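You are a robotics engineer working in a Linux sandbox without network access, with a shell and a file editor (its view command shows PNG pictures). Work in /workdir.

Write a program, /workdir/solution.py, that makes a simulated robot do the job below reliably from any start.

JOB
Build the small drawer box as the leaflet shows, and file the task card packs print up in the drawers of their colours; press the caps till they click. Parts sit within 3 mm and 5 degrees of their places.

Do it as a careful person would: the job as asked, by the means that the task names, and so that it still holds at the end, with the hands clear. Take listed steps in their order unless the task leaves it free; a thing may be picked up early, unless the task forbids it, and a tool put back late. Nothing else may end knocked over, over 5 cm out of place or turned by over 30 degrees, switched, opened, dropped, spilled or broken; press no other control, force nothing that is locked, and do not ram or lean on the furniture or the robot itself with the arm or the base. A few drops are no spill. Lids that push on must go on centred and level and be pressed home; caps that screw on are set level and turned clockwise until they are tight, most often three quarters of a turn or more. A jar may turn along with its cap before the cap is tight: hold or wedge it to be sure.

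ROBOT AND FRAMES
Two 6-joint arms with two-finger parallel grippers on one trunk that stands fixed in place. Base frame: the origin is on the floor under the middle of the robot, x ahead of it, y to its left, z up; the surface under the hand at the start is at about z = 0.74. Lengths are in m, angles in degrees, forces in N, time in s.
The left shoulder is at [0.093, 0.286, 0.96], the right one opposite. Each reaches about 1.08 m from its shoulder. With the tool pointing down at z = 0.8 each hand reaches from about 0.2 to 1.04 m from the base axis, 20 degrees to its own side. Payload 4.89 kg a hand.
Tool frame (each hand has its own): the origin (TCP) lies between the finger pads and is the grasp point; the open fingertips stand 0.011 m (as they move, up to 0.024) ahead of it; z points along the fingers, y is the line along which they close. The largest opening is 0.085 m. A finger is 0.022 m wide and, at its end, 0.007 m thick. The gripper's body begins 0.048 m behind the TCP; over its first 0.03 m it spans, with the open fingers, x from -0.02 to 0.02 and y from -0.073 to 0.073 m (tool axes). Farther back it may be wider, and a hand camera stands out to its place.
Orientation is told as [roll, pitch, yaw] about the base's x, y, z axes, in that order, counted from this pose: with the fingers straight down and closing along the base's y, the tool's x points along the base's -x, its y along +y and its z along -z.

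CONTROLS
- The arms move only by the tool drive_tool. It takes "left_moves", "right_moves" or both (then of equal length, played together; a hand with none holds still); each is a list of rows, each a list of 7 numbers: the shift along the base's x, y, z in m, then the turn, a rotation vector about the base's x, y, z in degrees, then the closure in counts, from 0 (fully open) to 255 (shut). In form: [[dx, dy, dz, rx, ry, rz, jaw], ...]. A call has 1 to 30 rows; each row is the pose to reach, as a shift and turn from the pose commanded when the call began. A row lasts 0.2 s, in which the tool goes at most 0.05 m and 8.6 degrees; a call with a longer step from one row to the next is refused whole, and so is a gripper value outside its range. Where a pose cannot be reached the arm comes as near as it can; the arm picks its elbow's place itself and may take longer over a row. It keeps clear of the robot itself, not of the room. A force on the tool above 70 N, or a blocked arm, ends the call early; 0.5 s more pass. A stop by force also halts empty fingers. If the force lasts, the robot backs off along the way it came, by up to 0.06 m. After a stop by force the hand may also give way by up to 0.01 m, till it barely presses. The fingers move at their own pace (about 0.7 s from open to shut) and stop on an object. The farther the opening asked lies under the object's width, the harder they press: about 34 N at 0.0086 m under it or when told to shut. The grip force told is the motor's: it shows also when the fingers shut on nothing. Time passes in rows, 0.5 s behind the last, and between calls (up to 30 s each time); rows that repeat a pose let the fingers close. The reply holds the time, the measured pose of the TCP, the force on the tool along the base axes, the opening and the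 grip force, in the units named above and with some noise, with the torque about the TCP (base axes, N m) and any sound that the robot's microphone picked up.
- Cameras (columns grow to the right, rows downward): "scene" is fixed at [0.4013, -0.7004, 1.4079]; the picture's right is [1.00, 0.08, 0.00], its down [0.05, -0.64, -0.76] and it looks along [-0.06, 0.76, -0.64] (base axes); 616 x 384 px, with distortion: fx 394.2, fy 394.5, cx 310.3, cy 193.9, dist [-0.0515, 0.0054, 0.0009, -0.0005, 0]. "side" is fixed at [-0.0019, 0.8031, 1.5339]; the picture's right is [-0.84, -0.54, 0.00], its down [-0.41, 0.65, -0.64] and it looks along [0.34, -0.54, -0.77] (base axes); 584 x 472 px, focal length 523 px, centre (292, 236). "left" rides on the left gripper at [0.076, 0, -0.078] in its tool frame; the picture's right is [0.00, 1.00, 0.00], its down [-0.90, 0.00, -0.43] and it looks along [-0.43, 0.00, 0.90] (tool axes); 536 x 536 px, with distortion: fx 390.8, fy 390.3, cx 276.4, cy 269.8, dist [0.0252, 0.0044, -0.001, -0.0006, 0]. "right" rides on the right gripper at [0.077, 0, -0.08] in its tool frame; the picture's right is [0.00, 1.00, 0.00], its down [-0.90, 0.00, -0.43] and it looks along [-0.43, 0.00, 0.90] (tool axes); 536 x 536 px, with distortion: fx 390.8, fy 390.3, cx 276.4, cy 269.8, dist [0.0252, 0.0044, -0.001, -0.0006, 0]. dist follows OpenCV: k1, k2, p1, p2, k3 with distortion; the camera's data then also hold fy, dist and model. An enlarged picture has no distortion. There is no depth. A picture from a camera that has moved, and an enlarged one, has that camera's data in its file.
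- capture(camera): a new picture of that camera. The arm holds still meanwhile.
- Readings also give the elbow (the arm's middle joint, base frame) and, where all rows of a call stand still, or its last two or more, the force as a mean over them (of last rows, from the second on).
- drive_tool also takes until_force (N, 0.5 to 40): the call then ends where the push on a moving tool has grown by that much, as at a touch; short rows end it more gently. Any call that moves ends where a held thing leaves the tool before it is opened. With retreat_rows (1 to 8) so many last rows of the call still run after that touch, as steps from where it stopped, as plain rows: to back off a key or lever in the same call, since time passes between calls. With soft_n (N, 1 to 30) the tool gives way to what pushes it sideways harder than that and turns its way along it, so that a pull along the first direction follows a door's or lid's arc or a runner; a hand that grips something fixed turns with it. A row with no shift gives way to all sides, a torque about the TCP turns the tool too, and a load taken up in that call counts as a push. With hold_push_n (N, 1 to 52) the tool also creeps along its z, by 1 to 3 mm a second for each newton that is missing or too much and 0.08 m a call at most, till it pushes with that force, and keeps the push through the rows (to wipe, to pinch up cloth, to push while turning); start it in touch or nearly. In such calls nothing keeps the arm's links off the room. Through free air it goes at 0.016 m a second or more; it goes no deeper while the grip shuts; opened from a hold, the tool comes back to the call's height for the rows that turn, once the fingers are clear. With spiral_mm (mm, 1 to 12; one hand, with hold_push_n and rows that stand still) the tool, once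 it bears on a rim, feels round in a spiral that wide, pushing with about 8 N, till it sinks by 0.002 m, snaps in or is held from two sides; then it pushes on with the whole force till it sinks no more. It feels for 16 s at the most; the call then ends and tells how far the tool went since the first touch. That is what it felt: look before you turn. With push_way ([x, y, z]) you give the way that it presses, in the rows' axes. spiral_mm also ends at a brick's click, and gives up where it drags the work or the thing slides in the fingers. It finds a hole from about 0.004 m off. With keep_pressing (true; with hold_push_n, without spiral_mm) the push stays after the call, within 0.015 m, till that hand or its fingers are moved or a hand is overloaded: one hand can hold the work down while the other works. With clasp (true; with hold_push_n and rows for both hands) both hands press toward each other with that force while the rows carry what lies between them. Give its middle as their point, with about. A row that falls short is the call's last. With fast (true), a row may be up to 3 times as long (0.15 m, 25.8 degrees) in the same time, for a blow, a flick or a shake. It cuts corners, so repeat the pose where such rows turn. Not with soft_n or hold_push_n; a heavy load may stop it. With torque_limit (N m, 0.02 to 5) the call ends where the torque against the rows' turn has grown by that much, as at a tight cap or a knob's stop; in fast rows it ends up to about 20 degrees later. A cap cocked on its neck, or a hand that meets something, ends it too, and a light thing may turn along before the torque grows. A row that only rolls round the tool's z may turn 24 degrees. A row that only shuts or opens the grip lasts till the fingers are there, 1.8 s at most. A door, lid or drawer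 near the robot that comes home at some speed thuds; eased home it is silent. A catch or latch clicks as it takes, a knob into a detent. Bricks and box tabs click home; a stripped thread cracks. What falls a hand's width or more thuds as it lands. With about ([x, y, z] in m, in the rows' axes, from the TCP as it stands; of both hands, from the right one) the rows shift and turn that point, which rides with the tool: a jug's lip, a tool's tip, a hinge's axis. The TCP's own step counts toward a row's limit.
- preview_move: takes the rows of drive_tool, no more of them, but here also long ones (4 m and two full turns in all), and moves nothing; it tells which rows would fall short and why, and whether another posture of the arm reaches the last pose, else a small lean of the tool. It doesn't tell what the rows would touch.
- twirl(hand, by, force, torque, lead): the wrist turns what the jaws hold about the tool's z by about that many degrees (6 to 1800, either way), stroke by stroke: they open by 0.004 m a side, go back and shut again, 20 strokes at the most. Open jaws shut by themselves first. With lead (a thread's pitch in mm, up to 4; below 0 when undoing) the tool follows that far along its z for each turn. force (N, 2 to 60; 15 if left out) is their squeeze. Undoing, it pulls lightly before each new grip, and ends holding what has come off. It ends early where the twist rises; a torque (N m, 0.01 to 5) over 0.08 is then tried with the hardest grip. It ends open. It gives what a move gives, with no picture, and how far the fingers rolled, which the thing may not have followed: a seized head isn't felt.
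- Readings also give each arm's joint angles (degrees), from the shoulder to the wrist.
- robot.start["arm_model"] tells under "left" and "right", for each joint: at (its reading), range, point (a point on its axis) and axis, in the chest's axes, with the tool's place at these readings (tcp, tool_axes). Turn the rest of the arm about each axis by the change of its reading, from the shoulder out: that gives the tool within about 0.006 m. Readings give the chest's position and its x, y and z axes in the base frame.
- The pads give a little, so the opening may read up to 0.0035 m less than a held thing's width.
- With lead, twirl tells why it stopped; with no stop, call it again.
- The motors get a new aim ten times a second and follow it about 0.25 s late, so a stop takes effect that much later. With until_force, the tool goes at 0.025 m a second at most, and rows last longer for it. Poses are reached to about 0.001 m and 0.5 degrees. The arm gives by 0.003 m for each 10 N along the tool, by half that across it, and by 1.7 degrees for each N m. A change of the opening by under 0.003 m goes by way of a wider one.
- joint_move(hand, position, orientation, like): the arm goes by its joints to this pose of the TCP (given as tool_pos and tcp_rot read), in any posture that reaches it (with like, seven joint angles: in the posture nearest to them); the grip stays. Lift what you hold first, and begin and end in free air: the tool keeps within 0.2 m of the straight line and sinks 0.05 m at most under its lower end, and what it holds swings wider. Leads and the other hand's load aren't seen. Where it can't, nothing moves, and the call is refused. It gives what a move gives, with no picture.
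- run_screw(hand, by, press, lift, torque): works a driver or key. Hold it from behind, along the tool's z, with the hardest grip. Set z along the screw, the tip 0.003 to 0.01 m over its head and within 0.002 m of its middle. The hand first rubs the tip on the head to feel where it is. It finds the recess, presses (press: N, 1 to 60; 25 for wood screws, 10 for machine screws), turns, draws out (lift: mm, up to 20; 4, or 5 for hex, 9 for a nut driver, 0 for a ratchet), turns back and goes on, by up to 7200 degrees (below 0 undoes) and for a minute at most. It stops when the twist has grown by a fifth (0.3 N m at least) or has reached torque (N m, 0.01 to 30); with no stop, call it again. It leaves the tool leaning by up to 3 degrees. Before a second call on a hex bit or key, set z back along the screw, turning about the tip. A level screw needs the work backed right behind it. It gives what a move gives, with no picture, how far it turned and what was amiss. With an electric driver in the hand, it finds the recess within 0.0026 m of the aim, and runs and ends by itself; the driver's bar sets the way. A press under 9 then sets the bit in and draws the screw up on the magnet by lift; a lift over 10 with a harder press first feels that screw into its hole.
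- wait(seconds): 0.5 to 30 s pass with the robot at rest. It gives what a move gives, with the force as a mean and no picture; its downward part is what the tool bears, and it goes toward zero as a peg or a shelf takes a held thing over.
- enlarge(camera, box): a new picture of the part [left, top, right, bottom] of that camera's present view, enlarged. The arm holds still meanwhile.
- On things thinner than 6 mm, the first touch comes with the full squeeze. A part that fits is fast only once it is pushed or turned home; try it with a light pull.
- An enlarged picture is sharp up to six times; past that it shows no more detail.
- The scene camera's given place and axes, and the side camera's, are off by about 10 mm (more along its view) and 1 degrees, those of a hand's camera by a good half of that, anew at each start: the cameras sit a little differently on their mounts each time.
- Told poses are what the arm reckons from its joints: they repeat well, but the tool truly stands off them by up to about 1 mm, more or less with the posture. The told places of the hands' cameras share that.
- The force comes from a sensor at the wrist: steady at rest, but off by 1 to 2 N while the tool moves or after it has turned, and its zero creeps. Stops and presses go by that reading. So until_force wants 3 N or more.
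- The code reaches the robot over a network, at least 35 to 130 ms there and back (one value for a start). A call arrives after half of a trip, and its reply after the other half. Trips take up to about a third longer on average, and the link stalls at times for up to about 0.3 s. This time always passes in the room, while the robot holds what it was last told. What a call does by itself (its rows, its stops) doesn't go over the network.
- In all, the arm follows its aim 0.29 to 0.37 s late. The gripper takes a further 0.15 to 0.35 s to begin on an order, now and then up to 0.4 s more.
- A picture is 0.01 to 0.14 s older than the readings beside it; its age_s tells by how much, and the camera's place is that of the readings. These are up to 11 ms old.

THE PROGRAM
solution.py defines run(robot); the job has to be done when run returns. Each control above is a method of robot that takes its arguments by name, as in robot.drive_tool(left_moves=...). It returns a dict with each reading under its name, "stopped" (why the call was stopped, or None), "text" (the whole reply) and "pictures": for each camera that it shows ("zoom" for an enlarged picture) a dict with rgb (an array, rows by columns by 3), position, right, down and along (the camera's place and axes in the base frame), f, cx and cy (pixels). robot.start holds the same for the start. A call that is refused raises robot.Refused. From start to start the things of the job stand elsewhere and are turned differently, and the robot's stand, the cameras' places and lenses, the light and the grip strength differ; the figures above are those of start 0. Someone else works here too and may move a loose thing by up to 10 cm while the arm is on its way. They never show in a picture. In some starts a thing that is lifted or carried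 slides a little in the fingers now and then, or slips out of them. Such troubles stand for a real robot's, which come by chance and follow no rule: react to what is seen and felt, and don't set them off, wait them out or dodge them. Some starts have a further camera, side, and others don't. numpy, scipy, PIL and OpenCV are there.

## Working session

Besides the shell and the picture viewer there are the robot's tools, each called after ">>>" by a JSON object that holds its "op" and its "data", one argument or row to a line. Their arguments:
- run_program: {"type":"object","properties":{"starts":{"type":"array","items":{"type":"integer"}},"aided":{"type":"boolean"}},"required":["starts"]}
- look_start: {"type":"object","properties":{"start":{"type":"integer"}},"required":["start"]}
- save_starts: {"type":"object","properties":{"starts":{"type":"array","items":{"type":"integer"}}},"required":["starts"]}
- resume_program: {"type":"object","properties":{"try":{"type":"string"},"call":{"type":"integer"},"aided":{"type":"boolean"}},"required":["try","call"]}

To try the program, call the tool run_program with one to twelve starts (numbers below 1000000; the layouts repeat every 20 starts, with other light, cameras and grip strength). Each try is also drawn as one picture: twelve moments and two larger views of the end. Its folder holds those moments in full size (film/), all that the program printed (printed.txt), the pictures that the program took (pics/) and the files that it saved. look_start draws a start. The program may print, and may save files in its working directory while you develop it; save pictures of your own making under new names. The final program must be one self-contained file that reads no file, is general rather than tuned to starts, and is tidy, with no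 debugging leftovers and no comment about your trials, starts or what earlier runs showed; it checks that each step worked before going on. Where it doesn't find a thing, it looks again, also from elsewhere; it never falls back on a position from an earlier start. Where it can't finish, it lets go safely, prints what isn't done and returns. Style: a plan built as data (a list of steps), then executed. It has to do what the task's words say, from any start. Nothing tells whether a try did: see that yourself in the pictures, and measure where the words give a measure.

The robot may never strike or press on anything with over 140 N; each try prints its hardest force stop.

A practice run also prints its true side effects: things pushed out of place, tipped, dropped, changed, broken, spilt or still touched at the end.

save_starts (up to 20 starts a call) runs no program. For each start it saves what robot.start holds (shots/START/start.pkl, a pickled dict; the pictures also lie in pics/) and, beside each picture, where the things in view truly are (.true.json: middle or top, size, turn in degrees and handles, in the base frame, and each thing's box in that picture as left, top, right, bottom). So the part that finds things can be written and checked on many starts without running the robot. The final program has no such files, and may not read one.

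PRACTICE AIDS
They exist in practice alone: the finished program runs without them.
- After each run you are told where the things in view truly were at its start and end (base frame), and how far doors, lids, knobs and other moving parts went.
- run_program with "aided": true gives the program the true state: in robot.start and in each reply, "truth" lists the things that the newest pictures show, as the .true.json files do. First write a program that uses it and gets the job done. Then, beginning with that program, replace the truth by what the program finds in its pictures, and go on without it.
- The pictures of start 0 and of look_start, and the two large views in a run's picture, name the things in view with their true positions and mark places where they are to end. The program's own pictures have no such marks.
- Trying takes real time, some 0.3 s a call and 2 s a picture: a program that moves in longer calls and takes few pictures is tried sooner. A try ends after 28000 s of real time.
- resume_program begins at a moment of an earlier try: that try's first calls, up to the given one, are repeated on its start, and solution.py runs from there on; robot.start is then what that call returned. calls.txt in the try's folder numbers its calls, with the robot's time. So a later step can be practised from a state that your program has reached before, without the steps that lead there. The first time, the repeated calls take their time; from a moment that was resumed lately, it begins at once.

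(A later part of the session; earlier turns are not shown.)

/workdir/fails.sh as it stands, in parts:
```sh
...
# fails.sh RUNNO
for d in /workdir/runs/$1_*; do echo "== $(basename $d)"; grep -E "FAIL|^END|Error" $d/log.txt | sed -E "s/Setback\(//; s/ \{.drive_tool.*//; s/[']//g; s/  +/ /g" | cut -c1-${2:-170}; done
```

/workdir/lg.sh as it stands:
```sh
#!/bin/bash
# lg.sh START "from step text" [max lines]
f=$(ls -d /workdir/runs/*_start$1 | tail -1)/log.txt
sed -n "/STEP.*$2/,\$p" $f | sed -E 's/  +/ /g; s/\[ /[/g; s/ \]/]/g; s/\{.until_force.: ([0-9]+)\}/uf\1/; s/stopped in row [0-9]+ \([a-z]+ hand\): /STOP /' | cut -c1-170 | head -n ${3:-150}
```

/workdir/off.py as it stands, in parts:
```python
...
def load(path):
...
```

View /workdir/v/a.jpg

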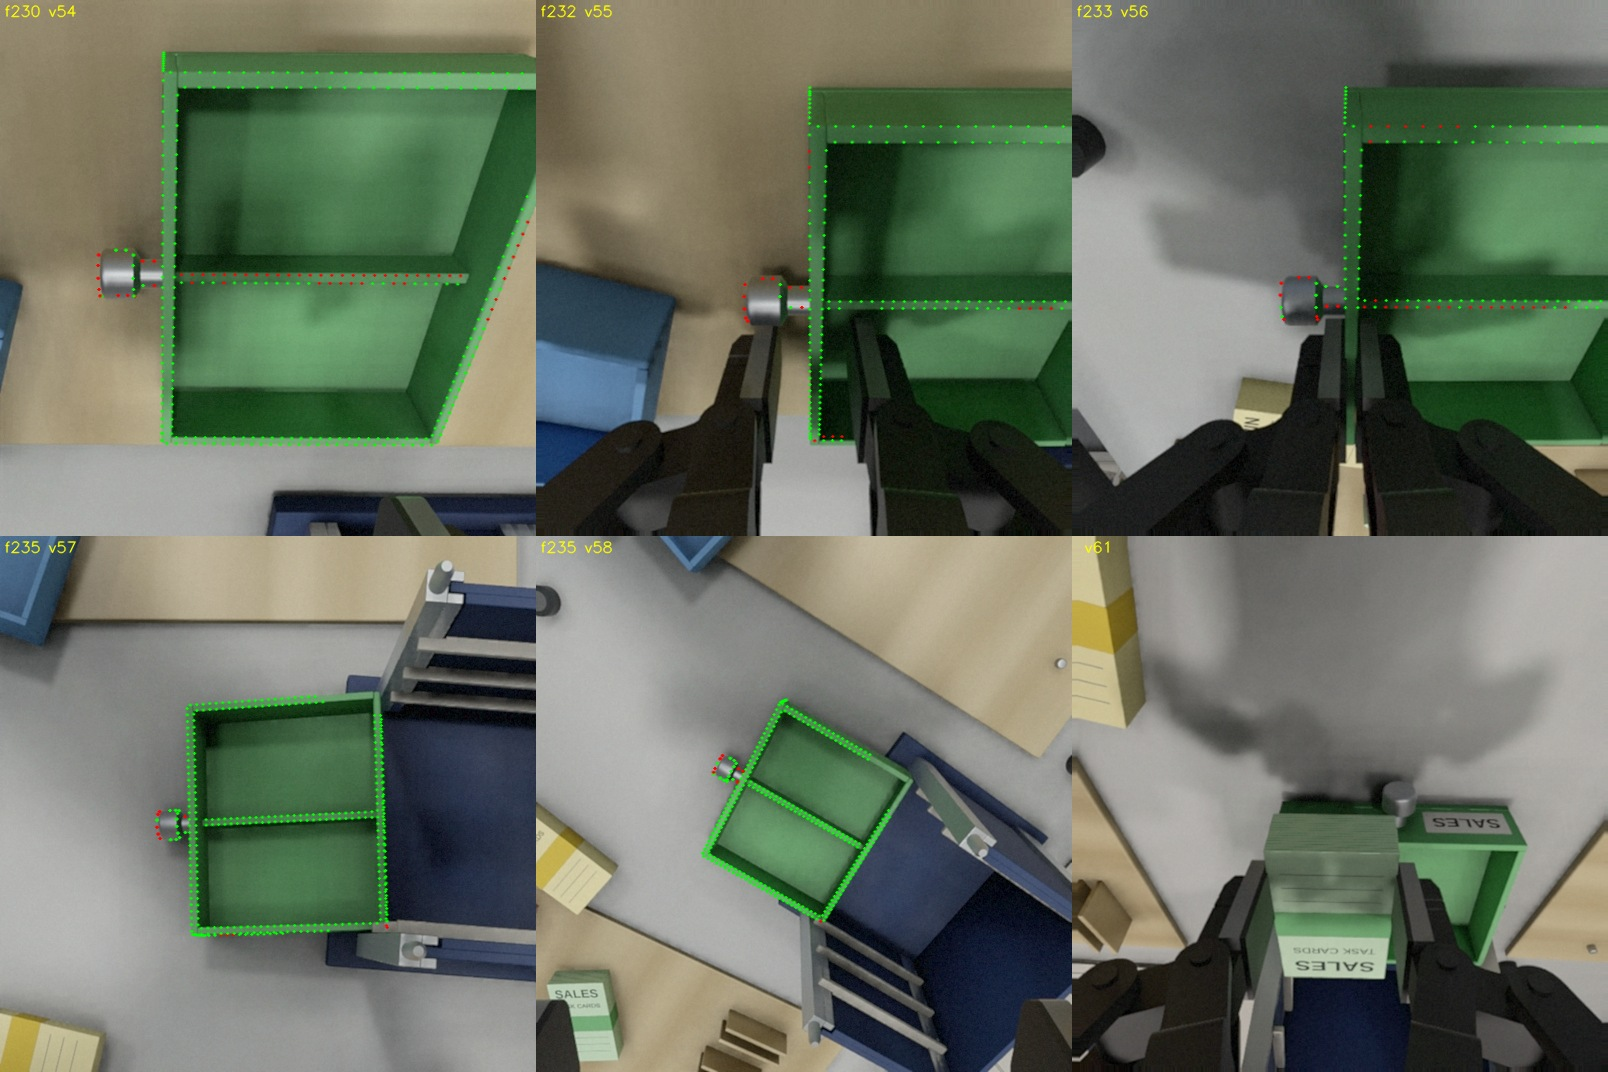

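```bash
cd /workdir; cat > tr.py <<'E'
# tr.py RUN words views... : truth at these views
import sys,pickle,glob
R=sorted(glob.glob(f'/workdir/runs/{sys.argv[1]}'))[-1]
for n in sys.argv[3:]:
    t=pickle.load(open(f'{R}/v/{n}.pkl','rb'))['truth']
    for x in t or []:
        if any(w in x['name'] for w in sys.argv[2].split(',')): print(n,x['name'],{k:v for k,v in x.items() if k not in('name','box','boxes','size')})
E
python3 tr.py 025_start2 "frame,green card" 53 54 56 57 | cut -c1-260; ./lg.sh 13 "start the green" 120 | grep -v -E "route|rise|approach [lr]"
```

```text
53 drawer box frame {'centre': [0.488, 0.098, 0.818], 'yaw': -90.0, 'tilt': 0, 'foot_top_z': [0.74, 0.896]}
53 green card drawer {'centre': [0.416, 0.28, 0.76], 'yaw': -90.0, 'tilt': 0, 'foot_top_z': [0.746, 0.774]}
54 drawer box frame {'centre': [0.488, 0.098, 0.818], 'yaw': -90.0, 'tilt': 0, 'foot_top_z': [0.74, 0.896]}
54 green card drawer {'centre': [0.416, 0.28, 0.76], 'yaw': -90.0, 'tilt': 0, 'foot_top_z': [0.746, 0.774]}
56 drawer box frame {'centre': [0.488, 0.098, 0.818], 'yaw': -90.0, 'tilt': 0, 'foot_top_z': [0.74, 0.896]}
56 green card drawer {'centre': [0.358, 0.099, 0.778], 'yaw': -90.0, 'tilt': 0, 'foot_top_z': [0.764, 0.793]}
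57 drawer box frame {'centre': [0.512, 0.098, 0.818], 'yaw': -94.0, 'tilt': 0, 'foot_top_z': [0.74, 0.896]}
57 green card drawer {'centre': [0.42, 0.101, 0.761], 'yaw': -88.0, 'tilt': 10, 'foot_top_z': [0.737, 0.784]}
STEP start the green drawer on its runners t=446 cpu=51 call=207
 fit209 measure_frame frame v[48, 49] s=0.61 n=1081 d=[0.2 -0.3 0. -0.2 -0.1 0.1] at [487.3 142.1 740.2]
 agree 0.74
 fit210 approach id drawer s=0.81 n=242 d=[-0.7 -0.2 -0.1 0.3 0.1 -0.1] at [490.8 327.7 745.5] tilt 0
 fit212 stays drawer v[51] s=0.93 n=129 d=[0.3 -0.1 0.6 -0. -0.8 0.1] at [490.7 327.4 746.1]
 #223 take l [448.5 344.8 777.2] F[0.6 0.4 -0.4] g2.7 
 #224 lift l [448.3 345.1 808.] F[0.3 0.5 -1.1] g2.7 
 fit213 measure drawer v[52] s=1.00 n=71 d=[0.6 0. 0.9 0.1 -0.4 -0.1] at [365.5 140.8 764.7]
 #228 enter_drawer l [337.2 159.1 785.2] F[0.5 0. -0.8] g2.7 
 #229 enter_drawer l [346.3 158.6 784.9] F[0.2 0.3 -0.8] g2.7 
 #230 enter_drawer l [351. 158.4 784.9] F[0.4 0.1 -0.4] g2.7 
 #231 enter_drawer l [371.1 159.4 785.4] F[-0.2 -0.4 -1.7] g2.7 uf3 
 #232 start_drawer l [387.6 159.4 784.6] F[0.1 -0.3 -0.6] g2.7 uf8 
 #233 release l [387.6 159.4 784.6] F[0.4 0. 0.6] g16.8 
 fit214 start_drawer frame v[53, 54] s=0.65 n=619 d=[-1.5 0. -0.2 0.1 0.4 0.2] at [487.6 144. 740.]
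 agree 0.93
 fit215 start_drawer drawer v[53, 54] s=0.93 n=620 d=[1. 0.2 0.1 -2.3 -1. -0.1] at [429.8 142.2 752.]
STEP file green pack 1 t=509 cpu=53 call=241
 fit216 approach id pack s=0.98 n=185 d=[-0.5 -0.3 -2.2 -0.1 0.8 -0.4] at [423. 24.6 743.3] tilt 9
 fit217 stays pack v[56] s=0.95 n=177 d=[0.6 -0.6 0.1 -0.2 0.1 0.1] at [423.5 25.2 743.3]
 #251 take l [403. 29.6 776.] F[0.3 -0.6 0.2] g39.9 
 #252 lift l [402.9 29.6 806.3] F[0.1 -0.3 -0.7] g39.9 
 fit218 measure pack v[57] s=0.99 n=144 d=[-0.1 -0.1 0.4 0.4 -0.1 -0.3] at [419.5 -77.9 776.4]
 #256 lay_down l [404.2 -64.2 792.] F[1.2 0.3 -0.7] g39.9 
 #257 lay_down l [405.3 -63.5 779.2] F[0. -0.5 0.5] g39.9 uf5 STOP the force on the tool changed by as much as was asked; the c 
 #258 release l [405.3 -63.4 779.1] F[-0.3 0.1 -0.5] g53.6 
 fit219 lay_down id pack s=0.99 n=187 d=[0.4 -0.3 -0. -0.1 0.1 -0.4] at [420.1 -77.4 746.] tilt 0
 fit220 approach id pack s=0.99 n=186 d=[0.7 0.9 -0.1 0.2 -0.2 0.2] at [420. -76.3 745.8] tilt 0
 fit221 stays pack v[60] s=0.96 n=181 d=[0.2 0.3 0.1 0.2 -0.2 -0.] at [419.8 -75.9 746.]
 #274 take r [433.1 -88.4 779.7] F[-0.1 -0.1 0.1] g39.9 
 #275 lift r [432.6 -88.5 809.3] F[0.1 0.2 -1.] g39.9 
 fit222 measure pack v[61] s=1.00 n=148 d=[0.1 -0. -0.2 -0.2 -0.1 -0.] at [392.2 116.8 797.]
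 fit223 file_pack drawer v[61] s=0.89 n=127 d=[-1.8 1.5 -0.8 0.6 0.4 -0.] at [431.3 143.9 751.2]
 #280 file_pack r [413.7 119. 826.5] F[-0.9 0. 2.7] g39.9 
 #281 file_pack r [413. 118.3 815.7] F[0.2 0.1 -0.2] g39.9 uf6 
 #282 file_pack r [413.2 118.4 803.9] F[0. -0.2 -0.1] g39.9 uf4 
 #283 release r [413.3 118.5 804.] F[0.2 0. 0.1] g48.8 
 fit224 check_seated pack v[62] s=0.99 n=155 d=[-0.1 -1.6 0.9 -0.4 0.2 0.1] at [429.9 118.5 756.2]
STEP file green pack 2 t=593 cpu=56 call=286
 fit225 approach id pack s=0.99 n=178 d=[0.3 -0.2 -0.1 0. -0.2 -0.3] at [281.2 -312.9 743.5] tilt 9
 fit226 stays pack v[64] s=0.97 n=182 d=[-0.1 -0.4 -0. -0.3 -0. -0.] at [281.7 -313. 743.4]
 #295 take r [298.4 -316.2 776.4] F[0. -0.2 0.1] g39.9 
 #296 lift r [298.4 -316.2 805.9] F[-0.1 -0.3 -0.4] g34.0 
STEP free the hands t=607 cpu=57 call=298
 #299 release r [298.7 -314.7 806.1] F[-0.1 0. -0.3] g13.9 
STEP find what has moved t=611 cpu=57 call=301
 fit227 spot id pack s=0.92 n=638 d=[0. 0.8 -0.4 -13.1 3.7 -179.4] at [292. -312.3 742.6] tilt 9
STEP file green pack 2 t=623 cpu=58 call=310
 fit228 approach id pack s=0.99 n=187 d=[0.9 0.6 1.1 1.5 -1.7 -0.6] at [291.4 -311.7 743.8] tilt 10
 fit229 stays pack v[69] s=0.96 n=181 d=[0. 0.2 0.2 0.2 -0.1 -0.] at [291.1 -311.7 743.9]
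 #319 take r [314.7 -316.5 776.8] F[0. -0.2 -0.2] g39.9 
 #320 lift r [314.7 -316.2 806.7] F[-0.3 0.1 -0.9] g39.9 
 fit230 measure pack v[70] s=0.99 n=142 d=[0. 1.2 -0.4 0.2 -0.2 0.] at [393.7 169.5 795.3]
 fit231 file_pack drawer v[70] s=0.86 n=135 d=[0.8 -0.2 1.2 0.1 0.4 0.7] at [431.1 143.1 752.4]
 #325 file_pack r [406.9 167.5 827.8] F[-1. 1.6 -2.4] g39.9 
 #326 file_pack r [406.1 168.2 817.9] F[0.2 -0.1 0.] g39.9 uf6 
 #327 file_pack r [405.4 167.5 805.8] F[0.1 0.3 -0.3] g39.9 uf4 
 #328 release r [405.4 167.5 805.9] F[-0.2 0.3 0.5] g48.8 
 fit232 check_seated pack v[71] s=1.00 n=128 d=[0.5 -3.5 -0.5 -0.6 -0.2 0.2] at [427.1 168.1 756.]
 fit233 check_seated drawer v[73, 74, 72] s=0.98 n=961 d=[1.5 -1.2 -0.6 -0.6 -0.1 -0.3] at [430. 141.6 751.8]
 fit234 check_seated pack v[72, 74, 73] s=0.97 n=611 d=[0.5 -3.6 0.5 -0.2 -0.1 0.3] at [426. 166.6 756.4]
 FAIL file green pack 2 : Setback('the green pack does not sit in its place') ['file_pack:1552', 'leave_seated:1390', 'check_seated:1403']
STEP file green pack 2 t=683 cpu=59 call=343
 FAIL file green pack 2 : Setback('the green pack is out of reach') ['file_pack:1537', 'fetch:1336', 'lay_aside:1322', 'lose:1189']
STEP find what has moved t=684 cpu=60 call=343
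```

```bash
cd /workdir; for d in runs/*_start*; do [ -f $d/log.txt ] || continue; n=$(grep -c " take [lr] " $d/log.txt); s=$(grep -c "slipped out" $d/log.txt); echo -n "$(basename $d):$n/$s  "; done; echo; grep -B4 "FAIL.*slipped out" runs/*/log.txt | sed -E 's/runs\///; s/\/log.txt//; s/  +/ /g; s/stopped in row/row/' | grep -E " take | lift | route |FAIL|travel|lay_down" | cut -c1-150
```

```text
010_start0:0/0  011_start0:0/0  012_start0:0/0  013_start0:0/0  014_start8:0/0  015_start8:0/0  016_start8:0/0  017_start8:0/0  019_start8:0/0  021_start8:0/3  022_start8:0/0  023_start0:29/1  023_start1:12/1  023_start13:0/0  023_start2:15/0  023_start4:12/0  023_start7:5/0  024_start13:0/0  024_start2:0/0  025_start13:10/1  025_start2:8/0  
021_start8- #192 route r [481. 121.7 811.4] F[-5.5 -1.7 -3.2] g0.0 row 22 (right hand): the held thing left the tool; the commanded pose is now th 
021_start8: FAIL file yellow pack 2 : Setback('something slipped out of the right hand') ['file_pack:1324', 'travel:931', 'route:948', 'drive:160']
023_start0- #475 take r [ 638.2 -138.3 772.8] F[0.1 0.1 0.5] g40.0 
023_start0- #476 lift r [ 638.3 -138.6 803. ] F[ 0.1 0.4 -0.1] g38.2 
023_start0- #477 route r [ 639.7 -139.4 808.2] F[ 1.9 -0.1 -1.2] g0.0 row 2 (right hand): the held thing left the tool; the commanded pose is now the 
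023_start0: FAIL file pink pack 1 : Setback('something slipped out of the right hand') ['file_pack:1433', 'travel:939', 'route:956', 'drive:165']
023_start1- #200 take r [ 485.1 -171.9 876.9] F[-0.3 -0.4 0.1] g6.7 
023_start1- #201 lift r [ 484.8 -171.8 906. ] F[-0.2 -0.3 -0.8] g0.0 
023_start1- #202 route r [ 485.3 -172. 906.1] F[ 0.5 -0.6 -0.9] g0.0 row 1 (right hand): the held thing left the tool; the commanded pose is now the 
023_start1: FAIL slide in side panel 2 : Setback('something slipped out of the right hand') ['fit_panel:1401', 'travel:939', 'route:956', 'drive:165']
025_start13- #295 take r [ 298.4 -316.2 776.4] F[ 0. -0.2 0.1] g39.9 
025_start13- #296 lift r [ 298.4 -316.2 805.9] F[-0.1 -0.3 -0.4] g34.0 
025_start13- #298 route r [ 298.6 -315. 806. ] F[-0.2 0.5 -0.4] g0.0 row 2 (right hand): the held thing left the tool; the commanded pose is now the 
025_start13: FAIL file green pack 2 : Setback('something slipped out of the right hand') ['file_pack:1538', 'travel:1018', 'route:1008', 'drive:166']
```

```bash
cd /workdir; cat runs/02[345]_*/log.txt | grep -E "^  fit" | sed -E 's/ id / /' | awk '{for(i=1;i<=NF;i++) if($i ~ /^s=/) print $2,$3,substr($i,3)}' | python3 -c "
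import sys,collections,numpy as np
D=collections.defaultdict(list)
for l in sys.stdin:
    a,b,c=l.split(); D[a,b].append(float(c))
for k,v in sorted(D.items()):
    if k[0]!='spot': print(k,len(v),' '.join(f'{x:.2f}'[1:] if x<1 else '1' for x in sorted(v)[:12]),'| med',np.median(v))
"; ls runs/023_start8; tail -5 runs/023_start8/printed.txt
```

```text
('aim', 'frame') 21 .68 .69 .73 .83 .86 .87 .87 .88 .88 .88 .88 .89 | med 0.88
('approach', 'back') 8 .80 .82 .84 .85 .85 .88 .89 1 | med 0.85
('approach', 'cap') 8 .70 .82 .88 .88 .90 .90 .92 .96 | med 0.89
('approach', 'drawer') 20 .77 .81 .87 .88 .92 .94 .94 .95 .95 .95 .95 .95 | med 0.95
('approach', 'frame') 6 .74 .88 .88 .92 .92 .93 | med 0.9
('approach', 'pack') 39 .95 .96 .96 .96 .97 .97 .98 .98 .98 .98 .98 .98 | med 0.99
('approach', 'side') 14 .79 .82 .85 .85 .85 .87 .87 .89 .90 .91 .91 .91 | med 0.88
('check_seated', 'back') 6 .60 .87 .90 .92 .93 .95 | med 0.91
('check_seated', 'drawer') 5 .90 .93 .93 .98 .98 | med 0.93
('check_seated', 'frame') 3 .67 .89 .91 | med 0.89
('check_seated', 'pack') 19 .91 .93 .94 .94 .94 .95 .96 .96 .96 .97 .97 .97 | med 0.97
('check_seated', 'side') 15 .77 .80 .84 .84 .85 .85 .86 .87 .88 .90 .92 .92 | med 0.87
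('file_pack', 'drawer') 25 .79 .86 .86 .88 .89 .90 .90 .91 .91 .91 .92 .92 | med 0.92
('find_again', 'pack') 4 .99 .99 .99 1 | med 0.99
('lay_down', 'cap') 3 .97 .98 1 | med 0.98
('lay_down', 'drawer') 10 .90 .92 .93 .94 .95 .96 .96 .96 .97 .98 | med 0.955
('lay_down', 'frame') 6 .69 .88 .89 .91 .92 .92 | med 0.9
('lay_down', 'pack') 11 .96 .97 .97 .97 .99 .99 .99 .99 1 1 1 | med 0.99
('measure', 'back') 8 .72 .90 .96 .99 1 1 1 1 | med 0.995
('measure', 'cap') 9 .61 .61 .70 .71 .71 .85 .87 .89 .89 | med 0.71
('measure', 'drawer') 21 .39 .49 .71 .90 .91 .91 .91 .91 .92 .92 .92 .92 | med 0.92
('measure', 'frame') 9 .71 .78 .78 .81 .85 .85 .85 .86 .90 | med 0.85
('measure', 'pack') 36 .92 .94 .95 .97 .97 .97 .98 .98 .98 .98 .98 .99 | med 0.99
('measure', 'side') 13 .87 .87 .91 .92 .93 .94 .94 .96 .96 .97 .97 .97 | med 0.94
('measure_frame', 'frame') 27 .39 .40 .42 .61 .77 .85 .91 .92 .92 .92 .92 .93 | med 0.93
('slide_drawer', 'frame') 3 .91 .92 .95 | med 0.92
('start_drawer', 'drawer') 2 .93 .96 | med 0.9450000000000001
('start_drawer', 'frame') 2 .37 .65 | med 0.51
('stays', 'back') 8 .81 .84 .84 .84 .85 .96 1 1 | med 0.845
('stays', 'cap') 8 .62 .67 .72 .73 .77 .81 .81 .91 | med 0.75
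('stays', 'drawer') 19 .84 .85 .87 .89 .91 .91 .92 .92 .92 .92 .93 .93 | med 0.92
('stays', 'frame') 6 .74 .84 .84 .84 .85 .88 | med 0.84
('stays', 'pack') 39 .14 .86 .90 .91 .91 .91 .91 .93 .94 .94 .94 .95 | med 0.96
('stays', 'side') 14 .75 .76 .78 .79 .79 .80 .83 .83 .83 .85 .87 .90 | med 0.83ls: cannot access 'runs/023_start8': No such file or directory
tail: cannot open 'runs/023_start8/printed.txt' for reading: No such file or directory
```

```bash
cd /workdir; grep -B6 "FAIL.*slipped out" runs/021_start8/log.txt | sed -E 's/  +/ /g' | cut -c1-170; grep -c "slipped" runs/021_start8/log.txt; for d in runs/01* runs/02[012]*; do [ -f $d/log.txt ] && echo "$d $(grep -c -E 'g0\.[0-9]' $d/log.txt) $(grep -c -E '^STEP' $d/log.txt)"; done; ./lg.sh 13 "slide in the back" 45 | cut -c1-130
```

```text
 #187 approach r [ 481.8 -214.4 798.3] F[2.8 1.2 2.1] g84.8 
 #188 approach r [ 482.9 -214.8 771.6] F[-0.5 -0.6 0.5] g84.8 {'until_force': 8} 
 fit38 stays pack v[41] s=0.95 n=192 d=[ 0.2 0.2 0.2 0.1 -0.2 0. ] at [ 482.2 -214.7 745.4]
 #190 fetch r [ 482.7 -214.8 772. ] F[-0.9 -0.3 3.3] g70.0 
 #191 fetch r [ 482.7 -215. 802.4] F[-0.1 -0.2 0.3] g70.0 
 #192 route r [481. 121.7 811.4] F[-5.5 -1.7 -3.2] g0.0 stopped in row 22 (right hand): the held thing left the tool; the commanded pose is now th 
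 FAIL file yellow pack 2 : Setback('something slipped out of the right hand') ['file_pack:1324', 'travel:931', 'route:948', 'drive:160']
3
runs/010_start0 0 1
runs/011_start0 0 1
runs/012_start0 0 1
runs/013_start0 0 2
runs/014_start8 0 4
runs/015_start8 0 6
runs/016_start8 0 0
runs/017_start8 0 3
runs/019_start8 0 5
runs/021_start8 1 8
runs/022_start8 0 7
STEP slide in the back panel t=255 cpu=46 call=111
 #113 route l [290.2 850.1 1079.5] F[-1.3 -1. 0.5] g84.8 
 #116 route r [461.1 158.3 1039.9] F[-0.2 0. 1.1] g85.2 
 #119 route r [602.1 75.9 1040.1] F[2.4 -0.6 -2.4] g85.2 
 fit189 measure_frame frame v[28, 29] s=0.77 n=1568 d=[-0.6 -0.5 0.5 -0.1 0.1 0.2] at [487.8 143.4 740.3]
 agree 0.68
 #123 route r [534.6 -63.3 939.9] F[0.1 0. 0.2] g85.2 
 fit190 approach id back panel s=1.00 n=230 d=[-0.3 -0.1 0.1 -0. 0.2 -0.1] at [534.8 -60.1 746.5] tilt 1
 #125 approach r [534.6 -63.3 939.9] F[0. -0.1 0.3] g23.6 
 #126 approach r [534.7 -63.4 910.5] F[0. 0. 0.5] g23.6 
 #127 approach r [535.1 -63.2 874.7] F[-0.3 0.1 -0.1] g23.6 uf8 
 fit191 stays back v[31] s=1.00 n=170 d=[0.2 -0.2 -1.1 -0. 0. 0.1] at [534.9 -60.3 745.4]
 #129 take r [535.1 -63.4 874.8] F[-0.1 0. -0.1] g3.6 
 #130 lift r [535. -63.3 904.4] F[-0.1 0.2 -1.3] g3.6 
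 #132 route r [559.8 143.9 1040.5] F[-0.4 0. -2.4] g3.6 
 fit192 measure back v[32] s=1.00 n=92 d=[0.1 -0.2 -1.8 -0.1 -0. 0.1] at [560.6 143.8 910.4]
 fit193 aim frame v[33] s=0.69 n=750 d=[-0.2 0.9 -0. 0.1 -0. -0.1] at [488.7 143.6 740.2]
 #135 fit_panel r [535.6 144.3 1034.8] F[-0.3 -0.1 -2.6] g3.6 
 #136 feel_in r [535.7 144.2 1025.5] F[-0.5 0. -0.5] g3.6 uf10 
 #137 feel_in r [535.7 144.2 1019.] F[0.4 -0.2 -0.3] g3.6 uf8 
 #138 feel_in r [535.9 144.3 1013.7] F[0. -0.1 -0.7] g3.6 uf8 
 #139 feel_in r [535.8 144.3 1004.5] F[-0.1 0.1 -0.3] g3.6 uf5 
 #140 fit_panel r [536.6 144.4 886.8] F[-0.1 -0.2 -0.4] g3.6 uf15 
 #141 fit_panel r [536.4 143.8 880.9] F[0.4 -0.2 0.8] g3.6 uf6 STOP the force on the tool changed by as much as was asked; the 
 #142 release r [536.4 143.8 880.9] F[0.1 0. -0.1] g18.0 
 #143 rise r [536.9 144.1 945.6] F[-0.3 -0.1 -0.5] g18.0 
 #144 rise r [536.6 144. 945.8] F[-0.1 -0.2 -0.1] g85.2 
 fit194 check_seated back v[34] s=0.60 n=43 d=[0.1 -0.5 0. 0.2 -0. 0.4] at [536.4 144. 752.3]
STEP slide in side panel 1 t=320 cpu=48 call=145
 #148 route r [534.4 -102. 941.4] F[-0.3 0. -0.7] g85.2 
 fit195 approach id side panel s=0.95 n=366 d=[0.6 -0.5 -0.4 -0.1 -0.2 0.1] at [535.3 -99.6 746.1] tilt 0
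 #150 approach r [534.3 -101.9 941.4] F[-0.4 0.1 -0.6] g25.7 
 #151 approach r [535.5 -101.1 910.5] F[-0.3 -0.2 -0.6] g25.7 
 #152 approach r [534.9 -101.8 876.2] F[0. 0.2 0.] g25.7 uf8 
 fit197 stays side v[36] s=0.94 n=364 d=[0. 0.1 0. 0.1 -0.1 -0.1] at [535.2 -99.6 746.1]
 #154 take r [534.8 -101.9 876.3] F[-0.2 0.5 0.3] g6.8 
 #155 lift r [534.7 -101.9 906.9] F[0.2 0.4 -1.1] g6.8 
 #157 route r [494.1 47.1 1041.3] F[0.5 0.4 1.2] g6.8 
 #158 route r [489.1 63.5 1042.9] F[0.6 0.5 1.6] g6.8 
 fit198 measure side v[37] s=0.97 n=211 d=[0.3 0.3 -1.5 -0. -0. -0.3] at [489.5 61.5 911.]
 fit199 aim frame v[38] s=0.73 n=646 d=[0.2 -0.5 0.1 -0. -0.1 0.] at [488. 143.4 740.4]
 #161 fit_panel r [488.4 86.4 1036.1] F[0.3 0.1 2.] g6.8 
 #162 feel_in r [488.3 86.6 1028.3] F[0. 0.4 -0.5] g6.8 uf10 
 #163 feel_in r [487.7 87.5 1020.1] F[0.6 0. -0.4] g6.8 uf8 
 #164 feel_in r [488.3 86.7 1015.6] F[0.3 0.2 -0.4] g6.8 uf8 
```

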